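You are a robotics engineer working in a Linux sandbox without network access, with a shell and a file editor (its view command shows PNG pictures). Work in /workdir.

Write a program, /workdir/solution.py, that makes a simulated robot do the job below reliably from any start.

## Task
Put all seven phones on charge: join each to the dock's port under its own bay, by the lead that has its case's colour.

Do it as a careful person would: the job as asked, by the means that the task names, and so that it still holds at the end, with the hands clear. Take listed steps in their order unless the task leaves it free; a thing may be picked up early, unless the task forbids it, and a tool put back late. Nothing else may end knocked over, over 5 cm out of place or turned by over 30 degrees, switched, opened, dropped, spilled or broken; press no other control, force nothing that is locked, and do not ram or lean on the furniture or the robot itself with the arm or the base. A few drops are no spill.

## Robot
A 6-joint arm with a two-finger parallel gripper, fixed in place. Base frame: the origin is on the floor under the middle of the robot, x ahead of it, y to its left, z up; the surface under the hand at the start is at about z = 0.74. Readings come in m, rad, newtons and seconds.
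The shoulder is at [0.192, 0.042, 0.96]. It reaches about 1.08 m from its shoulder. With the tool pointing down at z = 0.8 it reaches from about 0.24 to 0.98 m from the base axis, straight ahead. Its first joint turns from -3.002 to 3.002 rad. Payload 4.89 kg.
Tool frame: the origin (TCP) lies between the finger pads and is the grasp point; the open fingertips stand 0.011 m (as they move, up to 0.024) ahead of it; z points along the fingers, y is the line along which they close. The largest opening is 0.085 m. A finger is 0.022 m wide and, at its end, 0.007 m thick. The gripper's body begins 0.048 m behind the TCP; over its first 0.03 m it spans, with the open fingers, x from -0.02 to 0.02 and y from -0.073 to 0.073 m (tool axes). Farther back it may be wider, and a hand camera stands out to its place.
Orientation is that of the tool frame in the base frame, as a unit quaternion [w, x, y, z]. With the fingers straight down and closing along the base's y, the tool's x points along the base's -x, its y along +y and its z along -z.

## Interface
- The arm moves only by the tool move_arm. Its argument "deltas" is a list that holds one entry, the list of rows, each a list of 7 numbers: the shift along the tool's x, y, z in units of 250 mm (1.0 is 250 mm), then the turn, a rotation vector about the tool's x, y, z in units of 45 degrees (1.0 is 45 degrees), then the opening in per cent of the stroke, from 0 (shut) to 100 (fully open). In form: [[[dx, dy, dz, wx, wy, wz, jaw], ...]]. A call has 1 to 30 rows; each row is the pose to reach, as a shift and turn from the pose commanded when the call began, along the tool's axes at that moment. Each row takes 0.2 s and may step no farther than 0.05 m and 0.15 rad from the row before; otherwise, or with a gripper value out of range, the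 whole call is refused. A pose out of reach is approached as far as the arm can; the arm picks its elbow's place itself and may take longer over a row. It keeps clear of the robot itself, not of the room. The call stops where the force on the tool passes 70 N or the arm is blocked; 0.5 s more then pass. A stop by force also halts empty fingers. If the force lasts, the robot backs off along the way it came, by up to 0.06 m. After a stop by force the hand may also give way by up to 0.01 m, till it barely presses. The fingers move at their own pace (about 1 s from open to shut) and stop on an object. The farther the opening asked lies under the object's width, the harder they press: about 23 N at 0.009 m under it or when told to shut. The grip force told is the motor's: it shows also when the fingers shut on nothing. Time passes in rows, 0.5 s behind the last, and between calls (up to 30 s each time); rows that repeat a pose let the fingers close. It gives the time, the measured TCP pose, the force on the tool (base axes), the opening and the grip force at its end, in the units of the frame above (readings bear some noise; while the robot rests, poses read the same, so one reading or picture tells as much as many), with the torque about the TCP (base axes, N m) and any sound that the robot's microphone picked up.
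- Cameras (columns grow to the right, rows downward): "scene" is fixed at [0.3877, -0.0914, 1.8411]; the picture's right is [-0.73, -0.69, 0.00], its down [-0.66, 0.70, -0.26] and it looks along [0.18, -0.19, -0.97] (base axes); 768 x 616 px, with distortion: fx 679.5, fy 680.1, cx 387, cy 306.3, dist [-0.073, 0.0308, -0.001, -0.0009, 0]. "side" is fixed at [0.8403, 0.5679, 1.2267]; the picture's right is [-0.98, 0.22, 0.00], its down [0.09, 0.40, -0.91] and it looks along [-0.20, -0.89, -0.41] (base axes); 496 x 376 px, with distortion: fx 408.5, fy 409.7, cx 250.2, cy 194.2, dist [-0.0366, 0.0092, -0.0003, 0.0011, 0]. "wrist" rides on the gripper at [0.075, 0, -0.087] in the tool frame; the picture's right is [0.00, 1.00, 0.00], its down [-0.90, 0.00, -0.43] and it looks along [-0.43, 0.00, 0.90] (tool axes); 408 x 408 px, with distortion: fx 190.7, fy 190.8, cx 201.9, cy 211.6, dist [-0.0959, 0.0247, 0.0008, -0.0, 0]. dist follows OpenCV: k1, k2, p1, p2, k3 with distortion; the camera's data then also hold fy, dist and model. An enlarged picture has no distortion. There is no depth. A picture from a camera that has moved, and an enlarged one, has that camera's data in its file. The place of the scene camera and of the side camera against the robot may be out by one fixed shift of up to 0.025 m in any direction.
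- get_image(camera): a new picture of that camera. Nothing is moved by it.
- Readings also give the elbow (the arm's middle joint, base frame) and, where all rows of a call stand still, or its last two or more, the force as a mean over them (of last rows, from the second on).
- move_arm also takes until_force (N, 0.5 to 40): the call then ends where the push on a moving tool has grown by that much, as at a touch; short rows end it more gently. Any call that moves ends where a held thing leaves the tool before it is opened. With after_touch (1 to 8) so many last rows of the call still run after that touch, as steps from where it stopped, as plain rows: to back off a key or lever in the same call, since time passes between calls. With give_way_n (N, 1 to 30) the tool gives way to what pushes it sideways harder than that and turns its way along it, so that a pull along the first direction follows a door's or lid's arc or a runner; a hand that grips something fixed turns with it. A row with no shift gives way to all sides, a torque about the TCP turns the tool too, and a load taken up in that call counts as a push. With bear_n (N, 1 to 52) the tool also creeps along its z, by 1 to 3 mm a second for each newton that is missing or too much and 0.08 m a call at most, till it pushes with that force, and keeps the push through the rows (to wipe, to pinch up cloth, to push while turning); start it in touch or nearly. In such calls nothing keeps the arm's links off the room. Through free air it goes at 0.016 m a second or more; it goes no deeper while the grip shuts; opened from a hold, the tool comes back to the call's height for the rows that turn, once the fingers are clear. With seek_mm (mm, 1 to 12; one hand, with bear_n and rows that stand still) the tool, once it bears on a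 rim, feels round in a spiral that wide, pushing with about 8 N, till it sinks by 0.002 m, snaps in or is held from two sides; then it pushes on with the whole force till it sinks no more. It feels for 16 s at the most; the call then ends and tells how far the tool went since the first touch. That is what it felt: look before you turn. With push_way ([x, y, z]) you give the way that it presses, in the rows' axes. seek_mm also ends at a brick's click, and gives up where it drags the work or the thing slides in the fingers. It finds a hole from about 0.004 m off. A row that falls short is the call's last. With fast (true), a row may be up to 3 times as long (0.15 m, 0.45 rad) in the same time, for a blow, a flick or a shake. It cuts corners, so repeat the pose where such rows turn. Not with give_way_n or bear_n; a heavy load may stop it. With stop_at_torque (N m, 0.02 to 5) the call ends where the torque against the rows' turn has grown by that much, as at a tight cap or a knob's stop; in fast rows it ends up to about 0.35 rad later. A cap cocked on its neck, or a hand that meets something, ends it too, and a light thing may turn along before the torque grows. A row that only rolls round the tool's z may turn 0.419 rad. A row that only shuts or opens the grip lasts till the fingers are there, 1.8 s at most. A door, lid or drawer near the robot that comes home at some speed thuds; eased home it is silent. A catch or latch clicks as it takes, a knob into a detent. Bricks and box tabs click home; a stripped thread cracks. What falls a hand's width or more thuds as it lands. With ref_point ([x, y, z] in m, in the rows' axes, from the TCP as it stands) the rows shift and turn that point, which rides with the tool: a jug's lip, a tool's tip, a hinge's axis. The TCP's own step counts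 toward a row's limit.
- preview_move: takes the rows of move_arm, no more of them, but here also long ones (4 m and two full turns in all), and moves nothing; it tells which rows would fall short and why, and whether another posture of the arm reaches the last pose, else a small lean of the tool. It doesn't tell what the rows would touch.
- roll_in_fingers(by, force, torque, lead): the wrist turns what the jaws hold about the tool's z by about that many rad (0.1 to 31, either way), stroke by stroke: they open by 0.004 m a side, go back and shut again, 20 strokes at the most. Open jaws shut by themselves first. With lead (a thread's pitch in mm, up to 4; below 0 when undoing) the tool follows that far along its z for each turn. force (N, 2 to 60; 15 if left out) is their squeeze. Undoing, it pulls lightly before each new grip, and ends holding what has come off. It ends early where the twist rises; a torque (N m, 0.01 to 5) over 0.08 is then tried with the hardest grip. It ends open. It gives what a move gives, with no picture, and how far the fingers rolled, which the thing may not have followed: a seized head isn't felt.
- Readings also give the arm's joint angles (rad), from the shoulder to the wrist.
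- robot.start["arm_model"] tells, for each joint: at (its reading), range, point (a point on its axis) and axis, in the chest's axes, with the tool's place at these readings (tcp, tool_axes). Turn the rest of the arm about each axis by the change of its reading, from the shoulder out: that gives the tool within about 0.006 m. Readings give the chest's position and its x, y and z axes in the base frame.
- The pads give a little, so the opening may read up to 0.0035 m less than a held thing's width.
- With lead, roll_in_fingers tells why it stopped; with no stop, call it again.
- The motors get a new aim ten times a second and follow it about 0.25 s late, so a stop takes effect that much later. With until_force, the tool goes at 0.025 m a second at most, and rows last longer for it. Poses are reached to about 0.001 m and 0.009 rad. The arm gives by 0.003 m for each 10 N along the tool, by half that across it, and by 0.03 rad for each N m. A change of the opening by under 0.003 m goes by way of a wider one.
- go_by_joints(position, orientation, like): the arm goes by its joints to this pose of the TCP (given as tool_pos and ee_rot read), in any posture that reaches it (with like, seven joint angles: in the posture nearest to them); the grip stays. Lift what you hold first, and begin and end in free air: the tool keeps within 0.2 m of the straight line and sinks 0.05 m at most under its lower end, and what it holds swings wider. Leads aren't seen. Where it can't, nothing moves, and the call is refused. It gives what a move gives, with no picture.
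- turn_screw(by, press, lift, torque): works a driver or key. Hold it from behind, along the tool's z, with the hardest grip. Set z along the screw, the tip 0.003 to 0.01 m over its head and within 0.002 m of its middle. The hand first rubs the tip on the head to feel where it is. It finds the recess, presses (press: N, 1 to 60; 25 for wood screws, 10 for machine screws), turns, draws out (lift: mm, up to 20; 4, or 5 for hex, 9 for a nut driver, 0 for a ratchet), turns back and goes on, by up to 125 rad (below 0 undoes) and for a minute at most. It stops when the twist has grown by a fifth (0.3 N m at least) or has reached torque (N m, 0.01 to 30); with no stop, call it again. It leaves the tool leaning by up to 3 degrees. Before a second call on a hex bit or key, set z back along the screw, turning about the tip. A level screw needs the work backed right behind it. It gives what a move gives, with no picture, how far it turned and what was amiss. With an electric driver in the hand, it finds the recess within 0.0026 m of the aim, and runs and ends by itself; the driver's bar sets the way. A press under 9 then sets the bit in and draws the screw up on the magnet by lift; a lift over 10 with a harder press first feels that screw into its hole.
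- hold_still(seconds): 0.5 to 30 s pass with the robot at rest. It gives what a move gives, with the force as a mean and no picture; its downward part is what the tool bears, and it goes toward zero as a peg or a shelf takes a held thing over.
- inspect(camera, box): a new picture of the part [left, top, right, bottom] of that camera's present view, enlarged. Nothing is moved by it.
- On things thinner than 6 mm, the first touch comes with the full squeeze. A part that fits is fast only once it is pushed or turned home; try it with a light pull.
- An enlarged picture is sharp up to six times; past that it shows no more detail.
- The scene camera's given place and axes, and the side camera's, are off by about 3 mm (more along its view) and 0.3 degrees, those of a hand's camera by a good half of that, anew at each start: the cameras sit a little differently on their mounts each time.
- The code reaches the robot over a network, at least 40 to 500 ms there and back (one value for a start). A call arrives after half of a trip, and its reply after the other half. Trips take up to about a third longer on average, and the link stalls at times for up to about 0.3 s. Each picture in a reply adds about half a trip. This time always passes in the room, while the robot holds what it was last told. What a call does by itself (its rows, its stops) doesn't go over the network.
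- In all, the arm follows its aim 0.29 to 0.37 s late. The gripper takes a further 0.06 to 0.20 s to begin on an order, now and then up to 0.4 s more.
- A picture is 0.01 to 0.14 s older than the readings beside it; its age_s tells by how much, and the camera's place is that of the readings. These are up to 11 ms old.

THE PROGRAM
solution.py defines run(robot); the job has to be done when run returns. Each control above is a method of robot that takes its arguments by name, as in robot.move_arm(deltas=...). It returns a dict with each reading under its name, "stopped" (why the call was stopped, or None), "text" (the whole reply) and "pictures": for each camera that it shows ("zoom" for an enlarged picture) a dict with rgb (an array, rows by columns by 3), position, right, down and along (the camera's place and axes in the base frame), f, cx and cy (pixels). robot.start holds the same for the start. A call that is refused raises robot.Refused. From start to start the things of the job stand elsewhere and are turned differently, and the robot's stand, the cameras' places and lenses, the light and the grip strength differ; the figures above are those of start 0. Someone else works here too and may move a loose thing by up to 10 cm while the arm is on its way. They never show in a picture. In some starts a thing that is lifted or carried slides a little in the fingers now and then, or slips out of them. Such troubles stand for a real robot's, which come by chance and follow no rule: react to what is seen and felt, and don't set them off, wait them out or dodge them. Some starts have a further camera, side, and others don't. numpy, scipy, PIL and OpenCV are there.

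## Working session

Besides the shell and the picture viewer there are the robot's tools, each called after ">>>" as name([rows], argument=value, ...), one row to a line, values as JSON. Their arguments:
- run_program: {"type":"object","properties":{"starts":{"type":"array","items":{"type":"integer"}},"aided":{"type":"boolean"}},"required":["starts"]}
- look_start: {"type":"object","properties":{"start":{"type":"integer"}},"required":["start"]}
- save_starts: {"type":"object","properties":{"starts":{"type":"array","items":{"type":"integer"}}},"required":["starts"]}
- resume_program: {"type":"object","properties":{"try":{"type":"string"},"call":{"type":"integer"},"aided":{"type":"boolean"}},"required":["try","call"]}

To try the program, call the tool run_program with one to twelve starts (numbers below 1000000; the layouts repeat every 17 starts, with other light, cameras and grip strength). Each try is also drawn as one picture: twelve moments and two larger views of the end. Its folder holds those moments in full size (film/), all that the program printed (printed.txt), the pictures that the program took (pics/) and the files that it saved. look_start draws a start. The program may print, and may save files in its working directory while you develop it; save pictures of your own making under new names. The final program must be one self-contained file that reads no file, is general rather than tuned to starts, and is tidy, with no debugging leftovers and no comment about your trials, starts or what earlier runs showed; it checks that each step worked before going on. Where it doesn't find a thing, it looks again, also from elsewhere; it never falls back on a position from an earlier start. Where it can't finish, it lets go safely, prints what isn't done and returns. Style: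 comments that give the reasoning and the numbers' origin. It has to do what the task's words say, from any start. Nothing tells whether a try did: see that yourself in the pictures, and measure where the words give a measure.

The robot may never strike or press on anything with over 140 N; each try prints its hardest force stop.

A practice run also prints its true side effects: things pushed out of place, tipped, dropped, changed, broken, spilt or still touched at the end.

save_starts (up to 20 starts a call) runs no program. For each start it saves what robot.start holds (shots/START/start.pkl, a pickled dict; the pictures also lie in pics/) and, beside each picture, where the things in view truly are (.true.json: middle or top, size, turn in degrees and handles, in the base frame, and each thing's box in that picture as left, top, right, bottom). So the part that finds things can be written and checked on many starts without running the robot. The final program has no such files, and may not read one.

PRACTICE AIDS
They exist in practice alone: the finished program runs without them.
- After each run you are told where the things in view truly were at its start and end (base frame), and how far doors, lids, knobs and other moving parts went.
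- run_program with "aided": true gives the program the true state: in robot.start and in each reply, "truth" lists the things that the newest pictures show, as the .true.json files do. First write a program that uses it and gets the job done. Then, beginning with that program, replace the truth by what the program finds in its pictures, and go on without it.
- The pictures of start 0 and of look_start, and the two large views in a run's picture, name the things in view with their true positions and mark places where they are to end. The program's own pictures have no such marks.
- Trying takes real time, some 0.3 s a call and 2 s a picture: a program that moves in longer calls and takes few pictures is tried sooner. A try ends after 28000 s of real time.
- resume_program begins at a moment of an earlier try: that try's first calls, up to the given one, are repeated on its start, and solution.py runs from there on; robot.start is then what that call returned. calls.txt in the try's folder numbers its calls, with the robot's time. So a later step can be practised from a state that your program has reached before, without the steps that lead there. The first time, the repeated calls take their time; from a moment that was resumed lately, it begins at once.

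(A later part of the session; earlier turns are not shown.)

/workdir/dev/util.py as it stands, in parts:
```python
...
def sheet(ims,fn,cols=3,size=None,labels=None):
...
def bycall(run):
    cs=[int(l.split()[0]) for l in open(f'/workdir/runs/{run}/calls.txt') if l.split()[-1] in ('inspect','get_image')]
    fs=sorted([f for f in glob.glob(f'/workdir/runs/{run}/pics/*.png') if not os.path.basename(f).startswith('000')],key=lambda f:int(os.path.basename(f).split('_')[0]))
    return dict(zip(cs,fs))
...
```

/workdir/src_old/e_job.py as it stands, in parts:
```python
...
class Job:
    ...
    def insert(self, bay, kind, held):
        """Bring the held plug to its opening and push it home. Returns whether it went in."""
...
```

View /workdir/v/s.png

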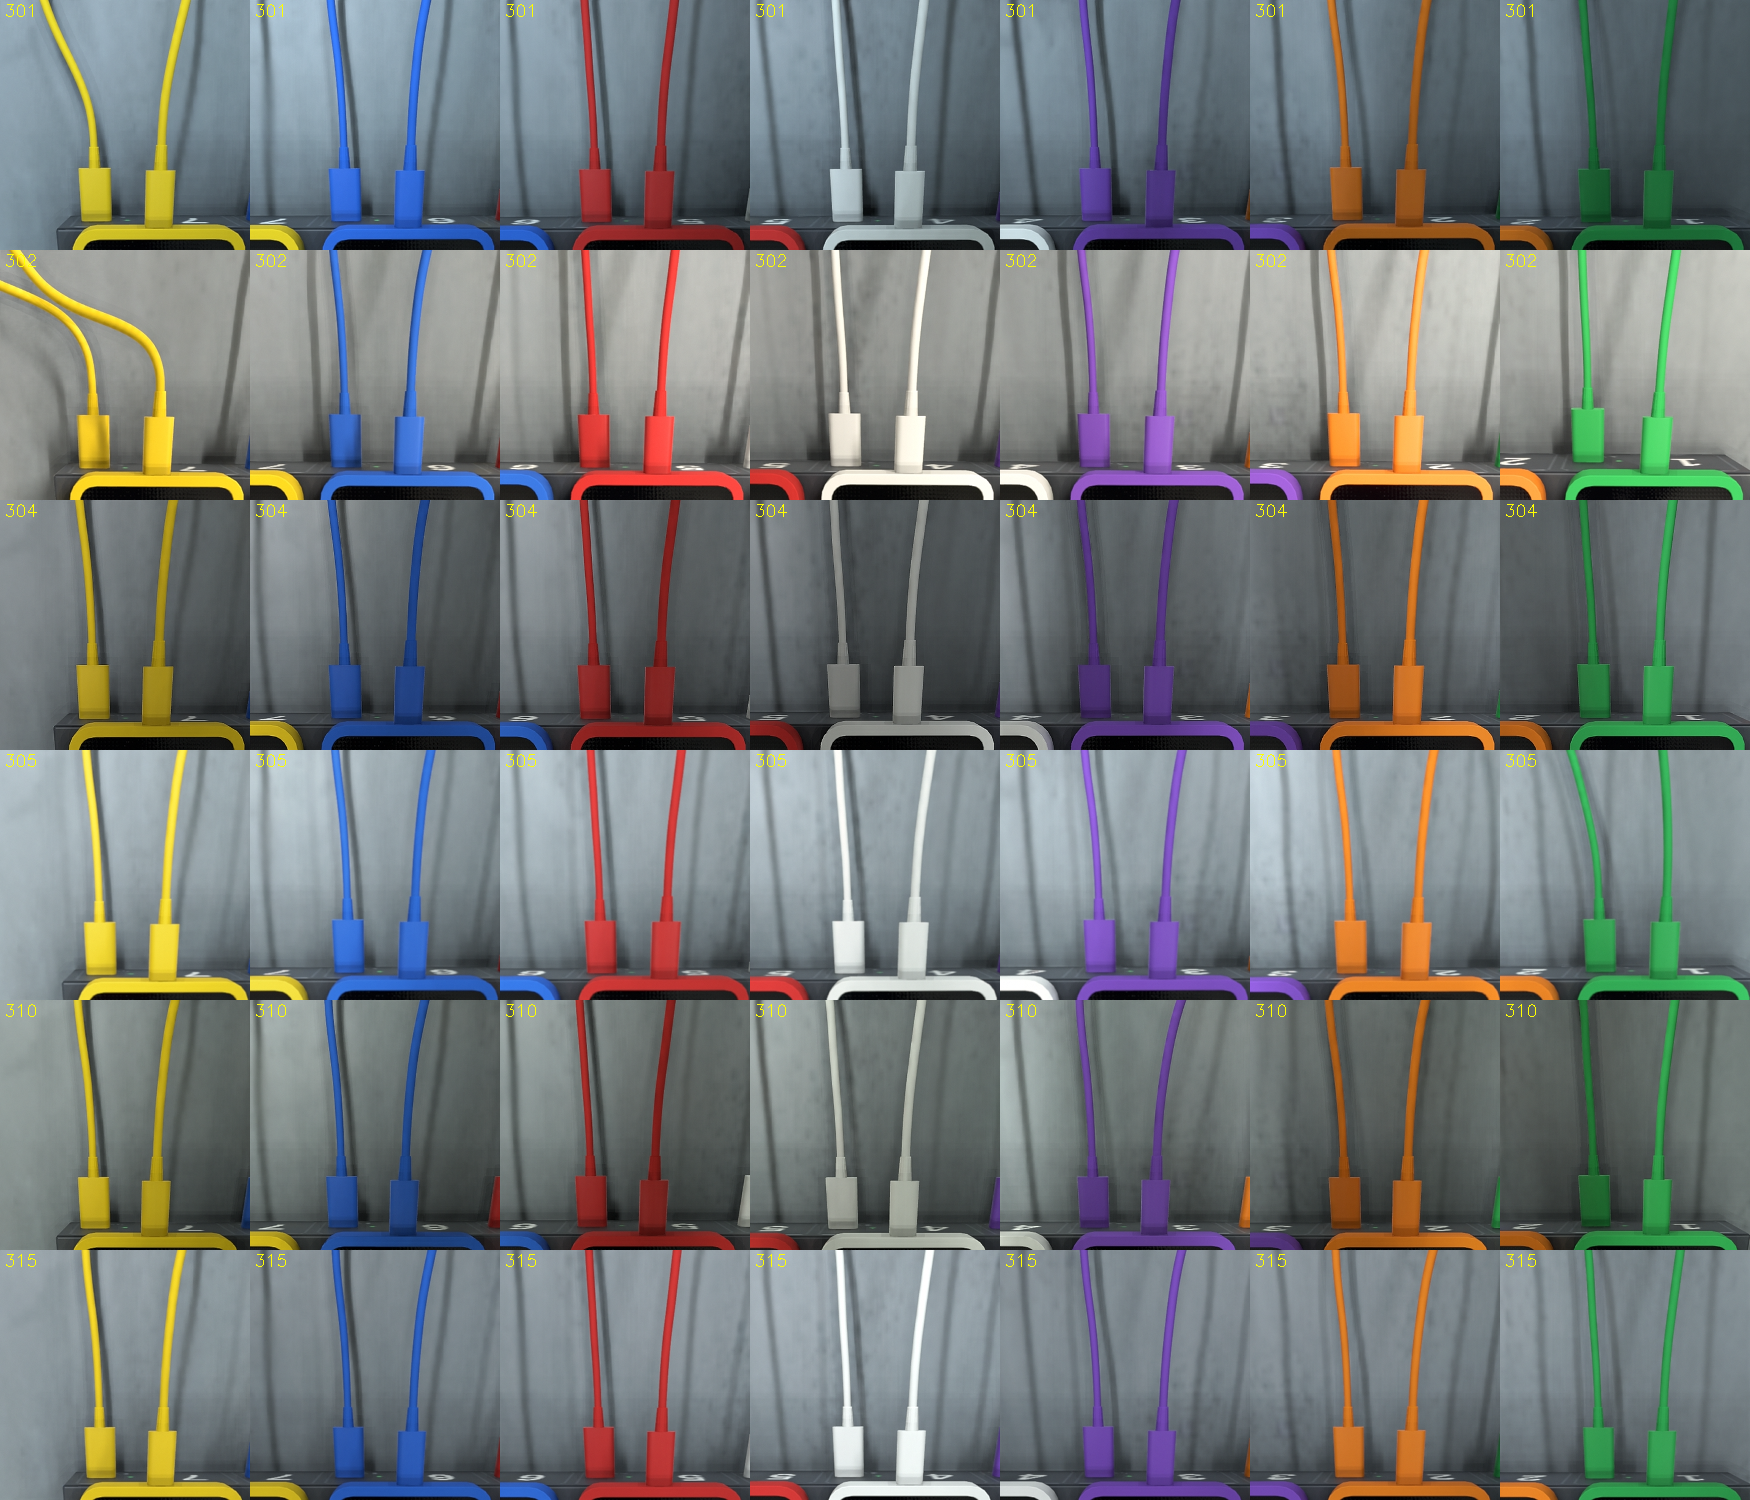

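View /workdir/v/t.png

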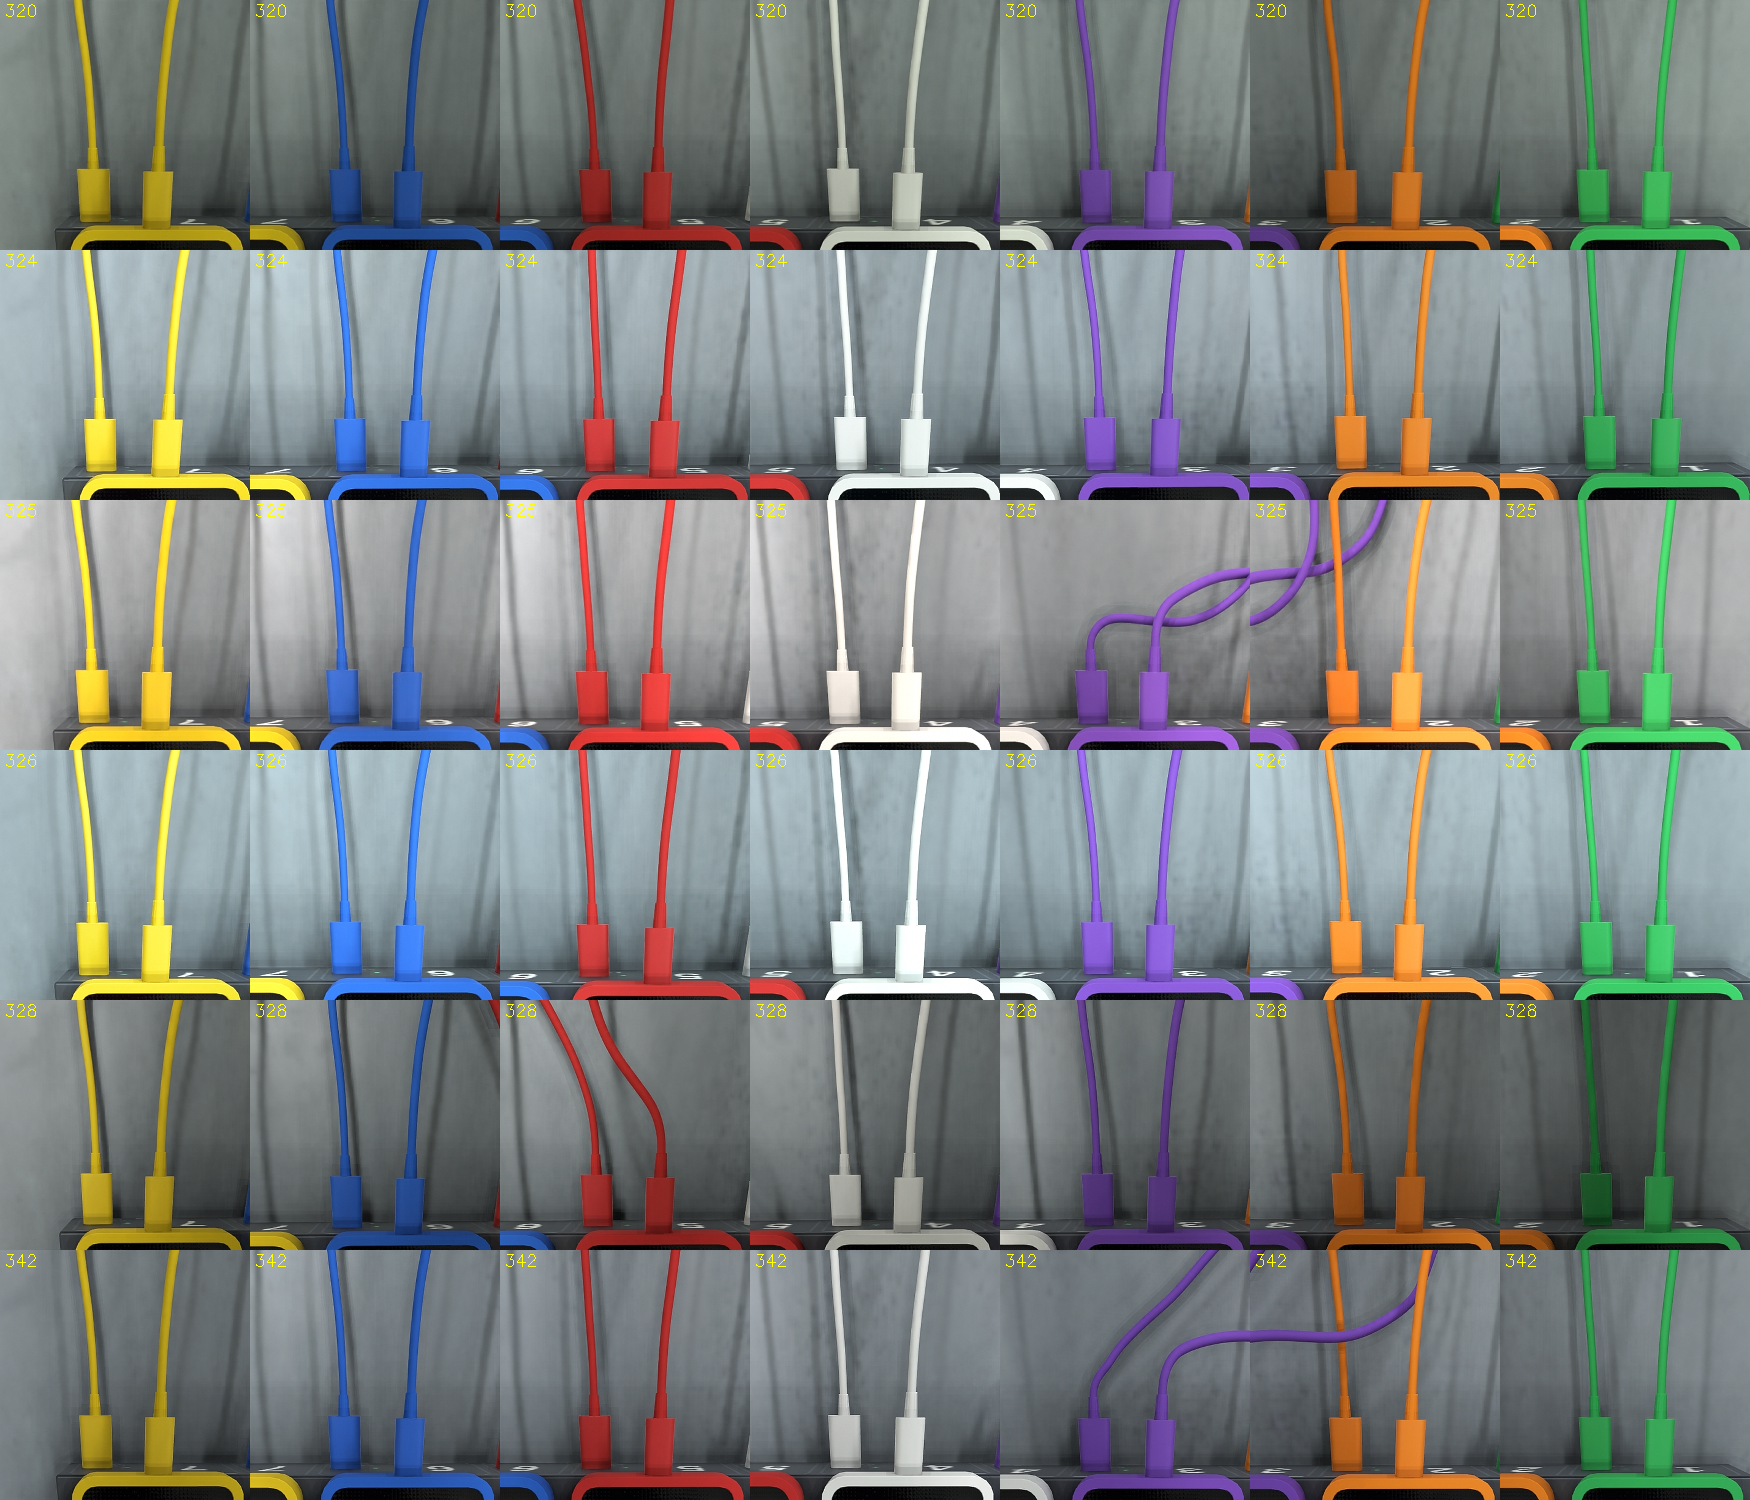

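```bash
cd /workdir && cat dev/last.py; ls; ls tries 2>/dev/null | tail -15
```

```text
import sys,glob; sys.path.insert(0,'/workdir/dev')
from util import *
runs=sorted(os.path.basename(r) for r in glob.glob('/workdir/runs/%s_start*'%sys.argv[1]))
for half,name in ((runs[:6],'s'),(runs[6:],'t')):
    ims=[];lb=[]
    for r in half:
        B=bycall(r); cs=list(B)
        kinds=''
        for c in cs[8:]:
            z=json.load(open(B[c][:-4]+'.json'))['position'][2]-0.739
            kinds+='s' if z>0.33 else 'C' if z>0.225 else 'n' if z>0.19 else 'R'
        print(r,'checks',kinds.count('C'),'roll looks',kinds.count('R'),kinds)
        for c in cs[-7:]: ims.append(cv2.imread(B[c])[:,:,::-1]); lb.append(r[-3:])
    sheet(ims,name,7,(250,250),lb)
__pycache__
build.sh
dev
final_034.py
final_037.py
pics
runs
shots
solution.py
src
src_018
src_021
src_022
src_023
src_034
src_035
src_038
src_old
start0
v
```

```bash
cd /workdir && cat runs/039_start342/printed.txt; ls runs/039_start342; python3 - <<'E'
import sys; sys.path.insert(0,'/workdir/dev')
from util import *
r='039_start342'
B=bycall(r); cs=list(B)
out=[]
for c in cs[8:]:
    z=json.load(open(B[c][:-4]+'.json'))['position'][2]-0.739
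    out.append((c,'s' if z>0.33 else 'C' if z>0.225 else 'n' if z>0.19 else 'R'))
print(out)
sel=[c for c,k in out[28:42]]
sheet([cv2.imread(B[c])[:,:,::-1] for c in sel],'u',5,(380,380),[str(c) for c in sel])
print(sel)
E
```

```text
All seven phones are connected.
calls.txt
film
film.png
pics
printed.txt
solution.py
[(20, 's'), (22, 's'), (24, 's'), (26, 's'), (28, 'n'), (39, 's'), (41, 's'), (43, 'n'), (54, 's'), (56, 's'), (58, 'n'), (68, 's'), (70, 's'), (72, 'n'), (81, 'C'), (83, 'n'), (92, 'C'), (94, 'n'), (105, 's'), (107, 's'), (109, 'n'), (118, 'C'), (120, 'n'), (129, 'C'), (131, 'n'), (142, 's'), (144, 's'), (146, 'n'), (157, 's'), (159, 's'), (161, 'n'), (171, 's'), (173, 'n'), (182, 'C'), (184, 'n'), (193, 'C'), (195, 'n'), (204, 'C'), (206, 'n'), (216, 's'), (218, 'n'), (227, 'C'), (229, 'n'), (238, 'C'), (240, 'n'), (250, 's'), (252, 'n'), (263, 's'), (265, 's'), (267, 'n'), (276, 'C'), (278, 'n'), (287, 'C'), (289, 'n'), (299, 's'), (301, 's'), (303, 's'), (305, 'n'), (315, 's'), (317, 's'), (319, 'n'), (328, 'C'), (330, 'n'), (339, 'C'), (341, 'n'), (351, 's'), (353, 's'), (355, 'n'), (364, 'C'), (366, 'n'), (375, 'C'), (377, 'C'), (379, 'C'), (381, 'C'), (383, 'C'), (385, 'C'), (387, 'C'), (389, 'C')]
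[157, 159, 161, 171, 173, 182, 184, 193, 195, 204, 206, 216, 218, 227]
```

View /workdir/v/u.png

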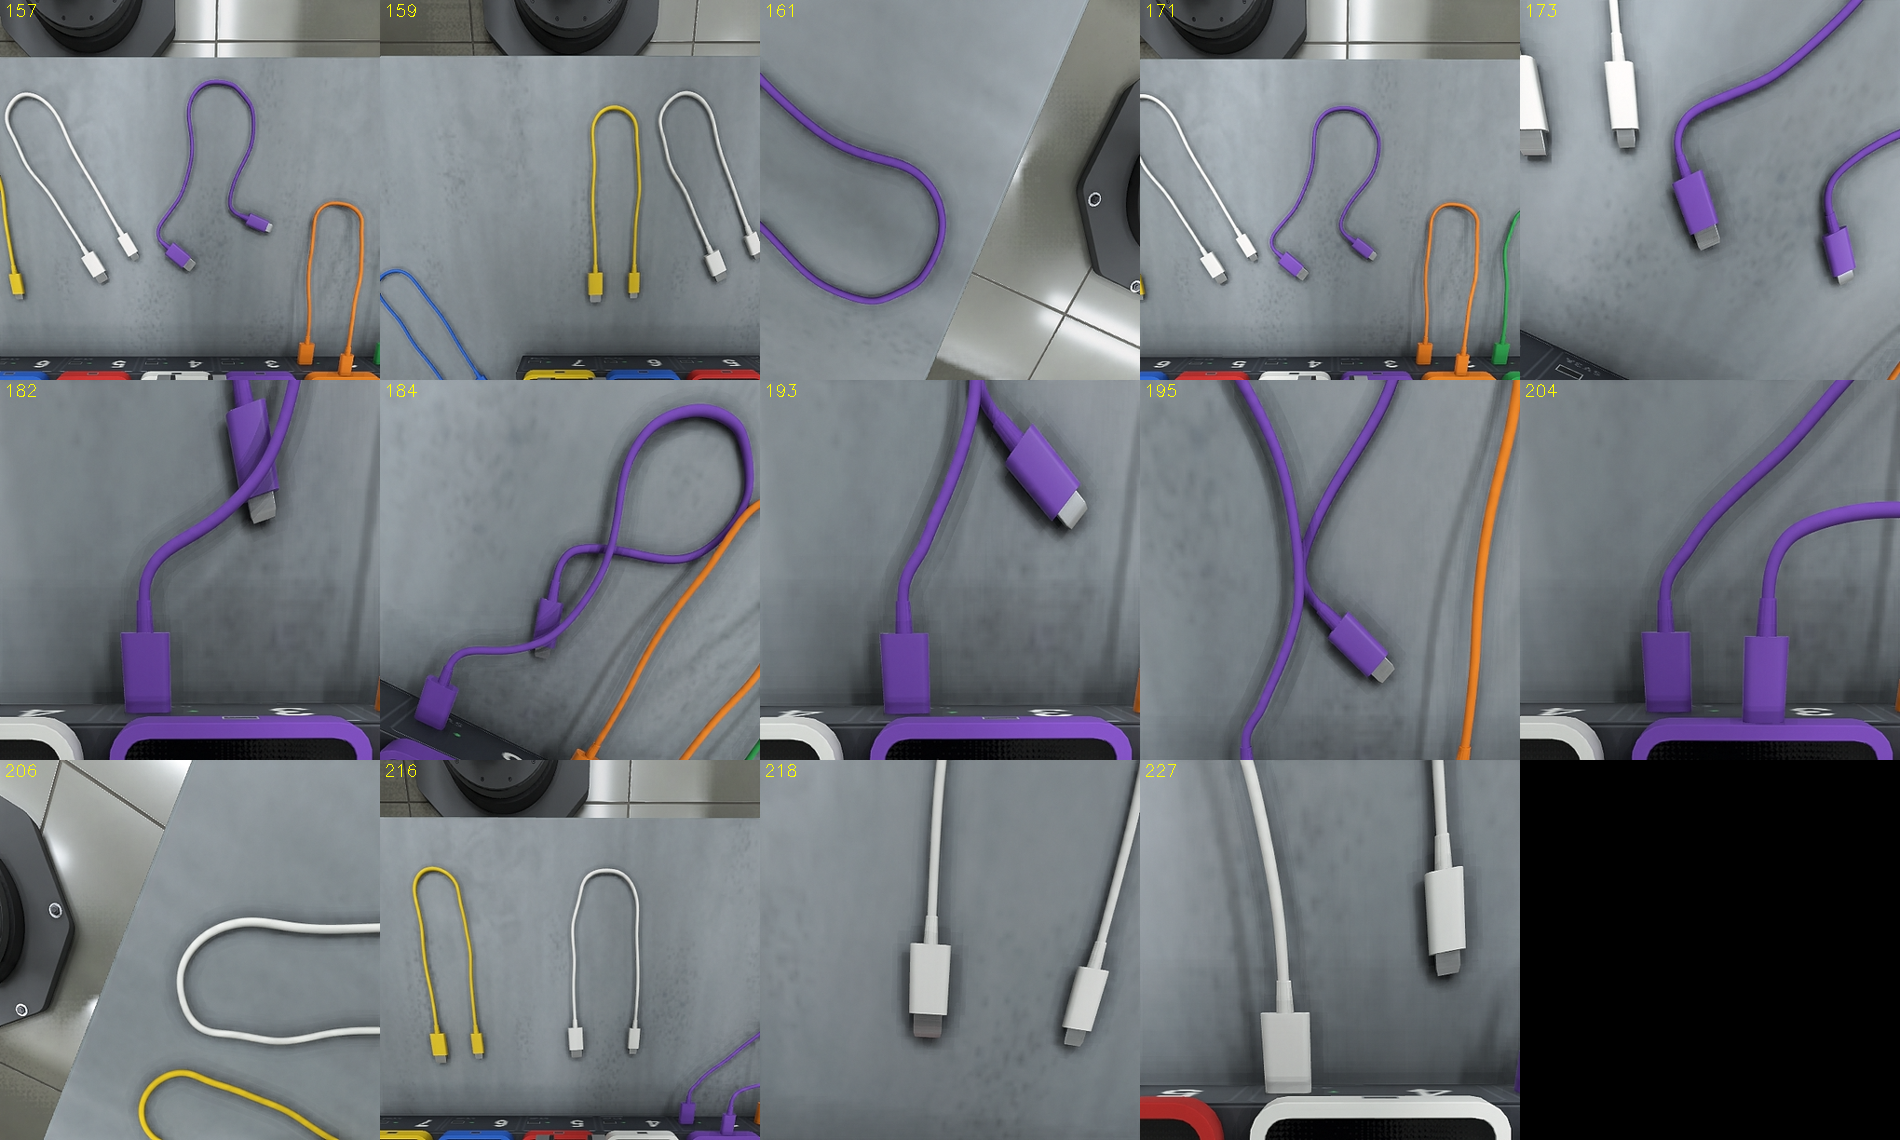

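```bash
cd /workdir && sed -n 183,206p runs/039_start342/calls.txt | cut -c1-260; grep -n "def " solution.py | sed -n 60,140p
```

```text
183 465.6 s move_arm
184 465.6 s inspect
185 467.3 s move_arm
186 472.5 s move_arm
187 473.6 s move_arm
188 478.1 s move_arm
189 479.7 s move_arm
190 481.4 s move_arm
191 482.7 s move_arm
192 484.8 s move_arm
193 484.8 s inspect
194 486.5 s move_arm
195 486.6 s inspect
196 489.2 s move_arm
197 494.3 s move_arm
198 496.2 s move_arm
199 500.5 s move_arm
200 505.0 s move_arm
201 506.9 s move_arm
202 508.2 s move_arm
203 509.7 s move_arm
204 509.8 s inspect
205 513.1 s move_arm
206 513.2 s inspect
592:    def front_edge(self):
599:    def at(self, image, points, order=1, outside=0.0):
603:    def evidence(self, bay):
612:    def __init__(self, bay, kind, place, yaw, score):
618:def plug_pattern(kind, step):
631:def share(mask):
635:def find_plug(table, bay, kind, place, reach):
645:    def scores(pattern, places, yaw):
665:def trace_cable(table, evidence, start, yaw, behind=None):
696:    def __init__(self, table, bay, points):
716:    def end(self, kind):
723:    def sides(self):
727:    def under(self, other):
736:    def standing(self):
749:    def yaw_at(self, i):
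753:    def centred(self, i):
758:def find_lead(table, bay, edge):
784:def stands_out(top, bay, kind, mouth):
802:def roll_of(view, frame, kind):
840:    def __init__(self, robot):
855:    def travel(self, pose, opening=None):
859:        def raised(frame):
870:    def go_look(self, place, yaw, tilt, points=None, opening=None):
880:    def descend(self, pose, opening):
887:    def let_go(self, opening):
892:    def hand_fits(self, tips, yaw, opening):
908:    def dock_guesses(self):
918:    def locate_dock(self):
934:    def touch_table(self):
949:    def measure_dock(self, aside):
962:    def learn_dock(self):
971:    def mouth(self, bay, kind):
974:    def check(self, bay):
993:    def tied(self, bay):
997:    def home(self, bay, kinds=(WIDE, SMALL)):
1006:    def photograph(self, low, high, x=SURVEY_X):
1020:    def survey(self, *ranges, x=SURVEY_X):
1038:    def close_up(self, place, yaw, tilt):
1047:    def lane(self, bay):
1055:    def in_lane(self, y, lead):
1061:    def on_top(self, lead):
1065:    def pinned(self, lead):
1070:    def ready(self, lead, relaid):
1084:    def grips(self, lead, middle):
1109:    def pinch(self, lead, i, yaw):
1138:    def laying_path(self, y, hang, yaw):
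1151:    def places_for(self, lead, bay):
1157:        def covers(y, b):
1160:        def cost(y):
1168:    def brush(self, place, yaw):
1179:    def examine(self, lead):
1190:    def draw_out(self, lead):
1207:    def relay(self, lead, bay):
1251:    def lower(self):
1258:    def lay_out(self, bay, afresh):
1291:    def room_at(self, near, plug, along, width, apart_from=None):
1301:    def roomy_place(self, bay, kind):
1305:    def fetch(self, near, plug):
1326:    def get_at_plug(self, guess):
1348:    def grasp(self, bay, kind, frame, landing=0.0):
1368:    def plug_at(self, bay, kind, depth):
1372:    def hand_at(self, bay, kind, held, depth):
1375:    def bring(self, bay, kind, held):
1384:    def thrust(self, bay, kind, held):
1388:    def push(self, bay, kind, held):
1396:        def stuck():
1419:    def put_back(self, kind, held, place):
1427:    def release(self, bay, kind):
1434:    def grasp_seated(self, bay, kind, lower=0.0):
1438:    def take_out(self, bay, kind, place):
1450:    def plug_in(self, guess):
1473:    def unplug(self, bay):
1483:    def in_time(self):
1486:    def charge(self, bay):
1509:    def run(self):
1524:    def withdraw(self):
1533:def run(robot):
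```

```bash
cd /workdir && sed -n 1286,1540p solution.py
```

```text
                self.relay(one, bay)
        return None

    # ---- one plug

    def room_at(self, near, plug, along, width, apart_from=None):
        """Whether fingers that are open round this width can come down so far along the plug's axis."""
        side = width / 2 + span(0.002, 0.013, 0.001)
        landing = plug.frame.out(grid(along + span(-0.012, 0.012, 0.001), np.r_[side, -side], 0))
        labels = near.at(near.label, landing, order=0, outside=plug.bay)
        crowd = ((labels >= 0) & (labels != apart_from)).mean()
        # a cable across a finger's place fills 7 % of it
        return crowd < 0.03 and self.hand_fits(plug.frame.out([along, 0, 0]), plug.frame.yaw,
                                               width + SPARE_OPENING)

    def roomy_place(self, bay, kind):
        """For the wide plug before its port; for the small one between two ports, ahead of the cables."""
        return self.mouth(bay, WIDE) + ([-0.07, 0, 0] if kind is WIDE else [-0.04, BAY_PITCH / 2, 0])

    def fetch(self, near, plug):
        """Slide a hemmed-in plug to where it has most room, held by either end or just behind it.

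        Returns that place, or None if the fingers can't get at it anywhere.
        """
        arm, kind = self.arm, plug.kind
        behind = -kind.length / 2 - PAD_HALF
        holds = ([(along, kind.width) for along in (0.0, -0.011, 0.005, -0.016, 0.010, 0.015)]
                 + [(behind - by, 2 * CABLE_RADIUS) for by in (0.002, 0.006, 0.010, 0.014)])
        along, width = next((hold for hold in holds if self.room_at(near, plug, *hold)), (None, None))
        if along is None:
            return None
        goal = Plug(plug.bay, kind, self.roomy_place(plug.bay, kind), 0.0, 0.0)
        grip = Frame([along, 0, tip_height(0) - kind.height / 2], hand_axes(0))
        if self.descend(self.dock * plug.frame * grip, width + SPARE_OPENING):
            arm.move(opening=0, rest=3)
            arm.move((arm.aim.shifted(0.003 * UP), 0.01))
            arm.move(((self.dock * goal.frame * grip).shifted(0.001 * UP), FEEL), until_force=4)
        self.let_go(width + SPARE_OPENING)
        return goal

    def get_at_plug(self, guess):
        """The plug near this place, lying flat and with room for the fingers; else None."""
        bay, kind = guess.bay, guess.kind
        for may_fetch in (True, True, False):
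            near = self.close_up(guess.frame.p, np.clip(guess.frame.yaw, -0.5, 0.5), GRIP_TILT)
            plug = find_plug(near, bay, kind, guess.frame.p, 0.045)
            if plug is None:
                return None
            other = find_plug(near, bay, SMALL if kind is WIDE else WIDE, plug.frame.p, 0.006)
            if plug.score < max(0.6, other.score - 0.03 if other else 0) or abs(plug.frame.yaw) > 2.0:
                return None
            if self.room_at(near, plug, kind.grip, kind.width, apart_from=bay):
                # Its own cable may hang over it; the fingers then land clear of that and push it aside.
                for landing in sorted(span(-0.032, 0.044, 0.004), key=abs):
                    if self.room_at(near, plug, kind.grip + landing, kind.width):
                        plug.landing = landing
                        # a flat plug scores 0.8 to 0.9, one on its edge under 0.65
                        return plug if plug.score > 0.72 else None
            guess = may_fetch and self.fetch(near, plug)
            if not guess:
                return None

    def grasp(self, bay, kind, frame, landing=0.0):
        """Take the plug whose body is at this frame. Returns that frame in the tool's, or None."""
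        arm, plug = self.arm, self.dock * frame
        seat = self.dock * self.plug_at(bay, kind, kind.metal + 0.005)
        for tilt in GRIP_TILT + np.radians([0, 5, 10, 15]):      # leaning outward adds reach
            tips = np.array([kind.grip - FINGER_TIP * np.sin(tilt), 0, tip_height(tilt) - kind.height / 2])
            grip = Frame(tips, hand_axes(0, tilt))
            if all(arm.reaches(pose) for pose in (plug * grip, seat * grip, (seat * grip).shifted(0.08 * UP))):
                break
        if not self.descend((plug * grip).shifted(landing * plug.R[:, 0]), kind.width + SPARE_OPENING):
            return None
        if abs(landing) > 0.001:
            arm.move((arm.aim.shifted(0.002 * UP), 0.01))
            arm.move(((plug * grip).shifted(0.001 * UP), 0.01), until_force=3)
        arm.move(opening=0, rest=4)
        if abs(arm.gap - kind.width) > 0.0015:
            return None
        # the fingers centre and align the plug between them
        return Frame(arm.pose.into(plug.p) * [1, 0, 1], grip.R.T)

    def plug_at(self, bay, kind, depth):
        """A plug's frame when its tip is this deep in its opening."""
        return Frame.level(self.mouth(bay, kind) + [depth - kind.tip, 0, 0], 0)

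    def hand_at(self, bay, kind, held, depth):
        return self.dock * self.plug_at(bay, kind, depth) * held.inverse()

    def bring(self, bay, kind, held):
        """Carry the held plug to just before its opening. Returns whether it is still held there."""
        arm, ahead = self.arm, self.hand_at(bay, kind, held, -0.02)
        way = (ahead.p - arm.aim.p) * [1, 1, 0]
        # up first, so that the cable lifts off instead of sweeping the other plug round
        stopped = arm.move((arm.aim.shifted(0.01 * UP), 0.03), (ahead.shifted(0.004 * UP - 0.6 * way), 0.06),
                           (ahead, 0.05), (self.hand_at(bay, kind, held, -0.008), 0.01))
        return not stopped and arm.gap > kind.width - 0.003

    def thrust(self, bay, kind, held):
        """A plug snaps home at 10 N; the aim lies 5 mm beyond, as the arm gives 3 mm for each 10 N."""
        self.arm.move((self.hand_at(bay, kind, held, kind.metal + 0.005), 0.005), until_force=14)

    def push(self, bay, kind, held):
        """Push the held plug home. Returns whether it snapped in.

        If it meets the rim, it may be rolled in the fingers, for a twisted cable keeps a plug from
        lying flat. Then the hand leans to set it level; last of all it feels round for the opening.
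        """
        arm = self.arm

        def stuck():
            return "snap" not in arm.heard and arm.gap > kind.width - 0.003

        self.thrust(bay, kind, held)
        if stuck():
            view = arm.look(arm.pose.out(grid([-0.036, 0.022], [-0.02, 0.02], 0.02)))
            roll = roll_of(view, arm.pose * held, kind)
            if abs(roll) > 0.17:        # a flat plug reads within 0.07
                if kind is WIDE:        # down there, a greater lean would meet the neighbours' plugs
                    roll = np.clip(roll, -0.5, 0.5)
                # it stood on one edge, 3.5 mm higher for each radian
                rolled = held * Frame(0.0035 * abs(roll) * UP, turn([roll, 0, 0]))
                arm.move((self.hand_at(bay, kind, held, -0.008), 0.01))
                if arm.move((self.hand_at(bay, kind, rolled, -0.008), 0.01), until_force=5):
                    return False
                self.thrust(bay, kind, rolled)
        if stuck():
            arm.move(rest=3, bear_n=16, seek_mm=4, push_way=(arm.aim.R.T @ self.dock.R[:, 0]).tolist())
        if "snap" in arm.heard:
            self.snapped.add((bay, kind))
            self.seated[bay][kind] = 0.0
        return "snap" in arm.heard

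    def put_back(self, kind, held, place):
        """Draw the held plug straight back from the dock and set it down at this place."""
        arm = self.arm
        lying = self.dock * Frame.level([place[0], place[1], kind.height / 2], 0) * held.inverse()
        back = np.clip((arm.aim.p - lying.p) @ self.dock.R[:, 0], 0, 0.025)
        arm.move((arm.aim.shifted(-back * self.dock.R[:, 0]), 0.01))
        arm.move((lying.shifted(0.012 * UP), FEEL), (lying, 0.008), until_force=5)

    def release(self, bay, kind):
        """Let go of a plug and look at its opening. Returns where it would lie if it isn't in there."""
        self.let_go(kind.width + SPARE_OPENING)
        x, y, _ = self.dock.into(self.arm.pose.p)
        self.check(bay)
        return Plug(bay, kind, [min(x, -0.04), y], 0.0, 0.0)

    def grasp_seated(self, bay, kind, lower=0.0):
        seat = self.plug_at(bay, kind, kind.metal - self.seated[bay][kind])
        return self.grasp(bay, kind, seat.shifted(-lower * UP))

    def take_out(self, bay, kind, place):
        """Move the plug that is seen at this opening to a place on the table. Returns where it lies then."""
        self.snapped.discard((bay, kind))
        held = self.grasp_seated(bay, kind, lower=0.009)        # one that hangs by its tip droops 7 mm
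        nothing_there = self.arm.gap < 0.005
        if held:
            self.put_back(kind, held, place)
        guess = self.release(bay, kind)
        if nothing_there:       # what shows from above lies on the table below
            self.seated[bay].pop(kind, None)
        return guess

    def plug_in(self, guess):
        """Seat the plug that lies about here. Returns whether it is home."""
        bay, kind = guess.bay, guess.kind
        for _ in range(3):
            if kind in self.seated[bay]:        # it has slipped from the fingers part way in
                guess = self.take_out(bay, kind, self.roomy_place(bay, kind))
            plug = kind not in self.seated[bay] and self.get_at_plug(guess)
            if not plug:
                break
            held = self.grasp(bay, kind, plug.frame, plug.landing)
            went_in = held and self.bring(bay, kind, held) and self.push(bay, kind, held)
            if held and not went_in and self.arm.gap > 0.002:
                self.put_back(kind, held, plug.frame.p)
            guess = self.release(bay, kind)
            if (bay, kind) in self.snapped:
                if SNUG < self.seated[bay][kind] < np.inf:
                    held = self.grasp_seated(bay, kind)
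                    if held:
                        self.thrust(bay, kind, held)
                    self.release(bay, kind)
                break
        return self.home(bay, [kind])

    def unplug(self, bay):
        """Undo a half-done bay; the small plug goes first, as it stands in the hand's way to the wide one."""
        if SMALL in self.seated[bay]:
            self.take_out(bay, SMALL, self.roomy_place(bay, SMALL))
        if list(self.seated[bay]) == [WIDE]:
            # back to where it lay, which draws its cable away from the loop of the bay before
            self.take_out(bay, WIDE, [-0.085, self.lane(bay) - 0.03])

    # ---- all of it

    def in_time(self):
        return self.arm.reply["clock"] - self.arm.robot.start["clock"] < PATIENCE

    def charge(self, bay):
        """Connect one phone, starting over from a freshly laid lead if a step goes wrong."""
        # a seated lead in the next bay hangs over the lane's right side
        squeezed = 0.018 if any(self.seated[bay + 1:bay + 2]) else 0
        # a wavy lead falls the same way each time, so each new attempt is from another place
        for attempt, dodge in enumerate((0, 0, -0.015, 0.015, -0.03)):
            if self.tied(bay) or not self.in_time():
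                return
            self.dodge[bay] = squeezed + dodge
            self.unplug(bay)
            if self.seated[bay]:
                continue
            if attempt:
                self.survey()
            lead = self.lay_out(bay, afresh=attempt > 0)
            if lead is None:
                return
            wide, small = lead.end(WIDE), lead.end(SMALL)
            # the cable hands about a third of the wide plug's way on to the small one
            small.frame.p += [-0.35 * wide.frame.p[0], 0.018, 0]
            if self.plug_in(wide):
                self.plug_in(small)

    def run(self):
        """Returns what isn't done."""
        if not self.learn_dock():
            return ["the dock wasn't found, so no phone is connected"]
        for _ in range(3):
            self.survey()
            for bay in range(BAYS):
                self.charge(bay)
            # later work may have pulled an earlier plug
            for bay in reversed(range(BAYS)):
                self.check(bay)
            if all(map(self.tied, range(BAYS))) or not self.in_time():
                break
        return [f"phone {bay + 1} from the left isn't connected" for bay in range(BAYS) if not self.home(bay)]

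    def withdraw(self):
        arm = self.arm
        if arm.opening == 0:
            self.lower()
            self.let_go(arm.gap + SPARE_OPENING)
        clear = arm.aim.shifted(max(0.0, TABLE_GUESS + 0.25 - arm.aim.p[2]) * UP)
        arm.move((arm.nearest(clear) or clear, CARRY))


def run(robot):
    job = Job(robot)
    try:
        undone = job.run()
    except robot.Refused as refusal:
        undone = [f"the robot refused a move ({refusal}), and the job is unfinished"]
    job.withdraw()
    print("Not done: " + "; ".join(undone) if undone else "All seven phones are connected.")
```

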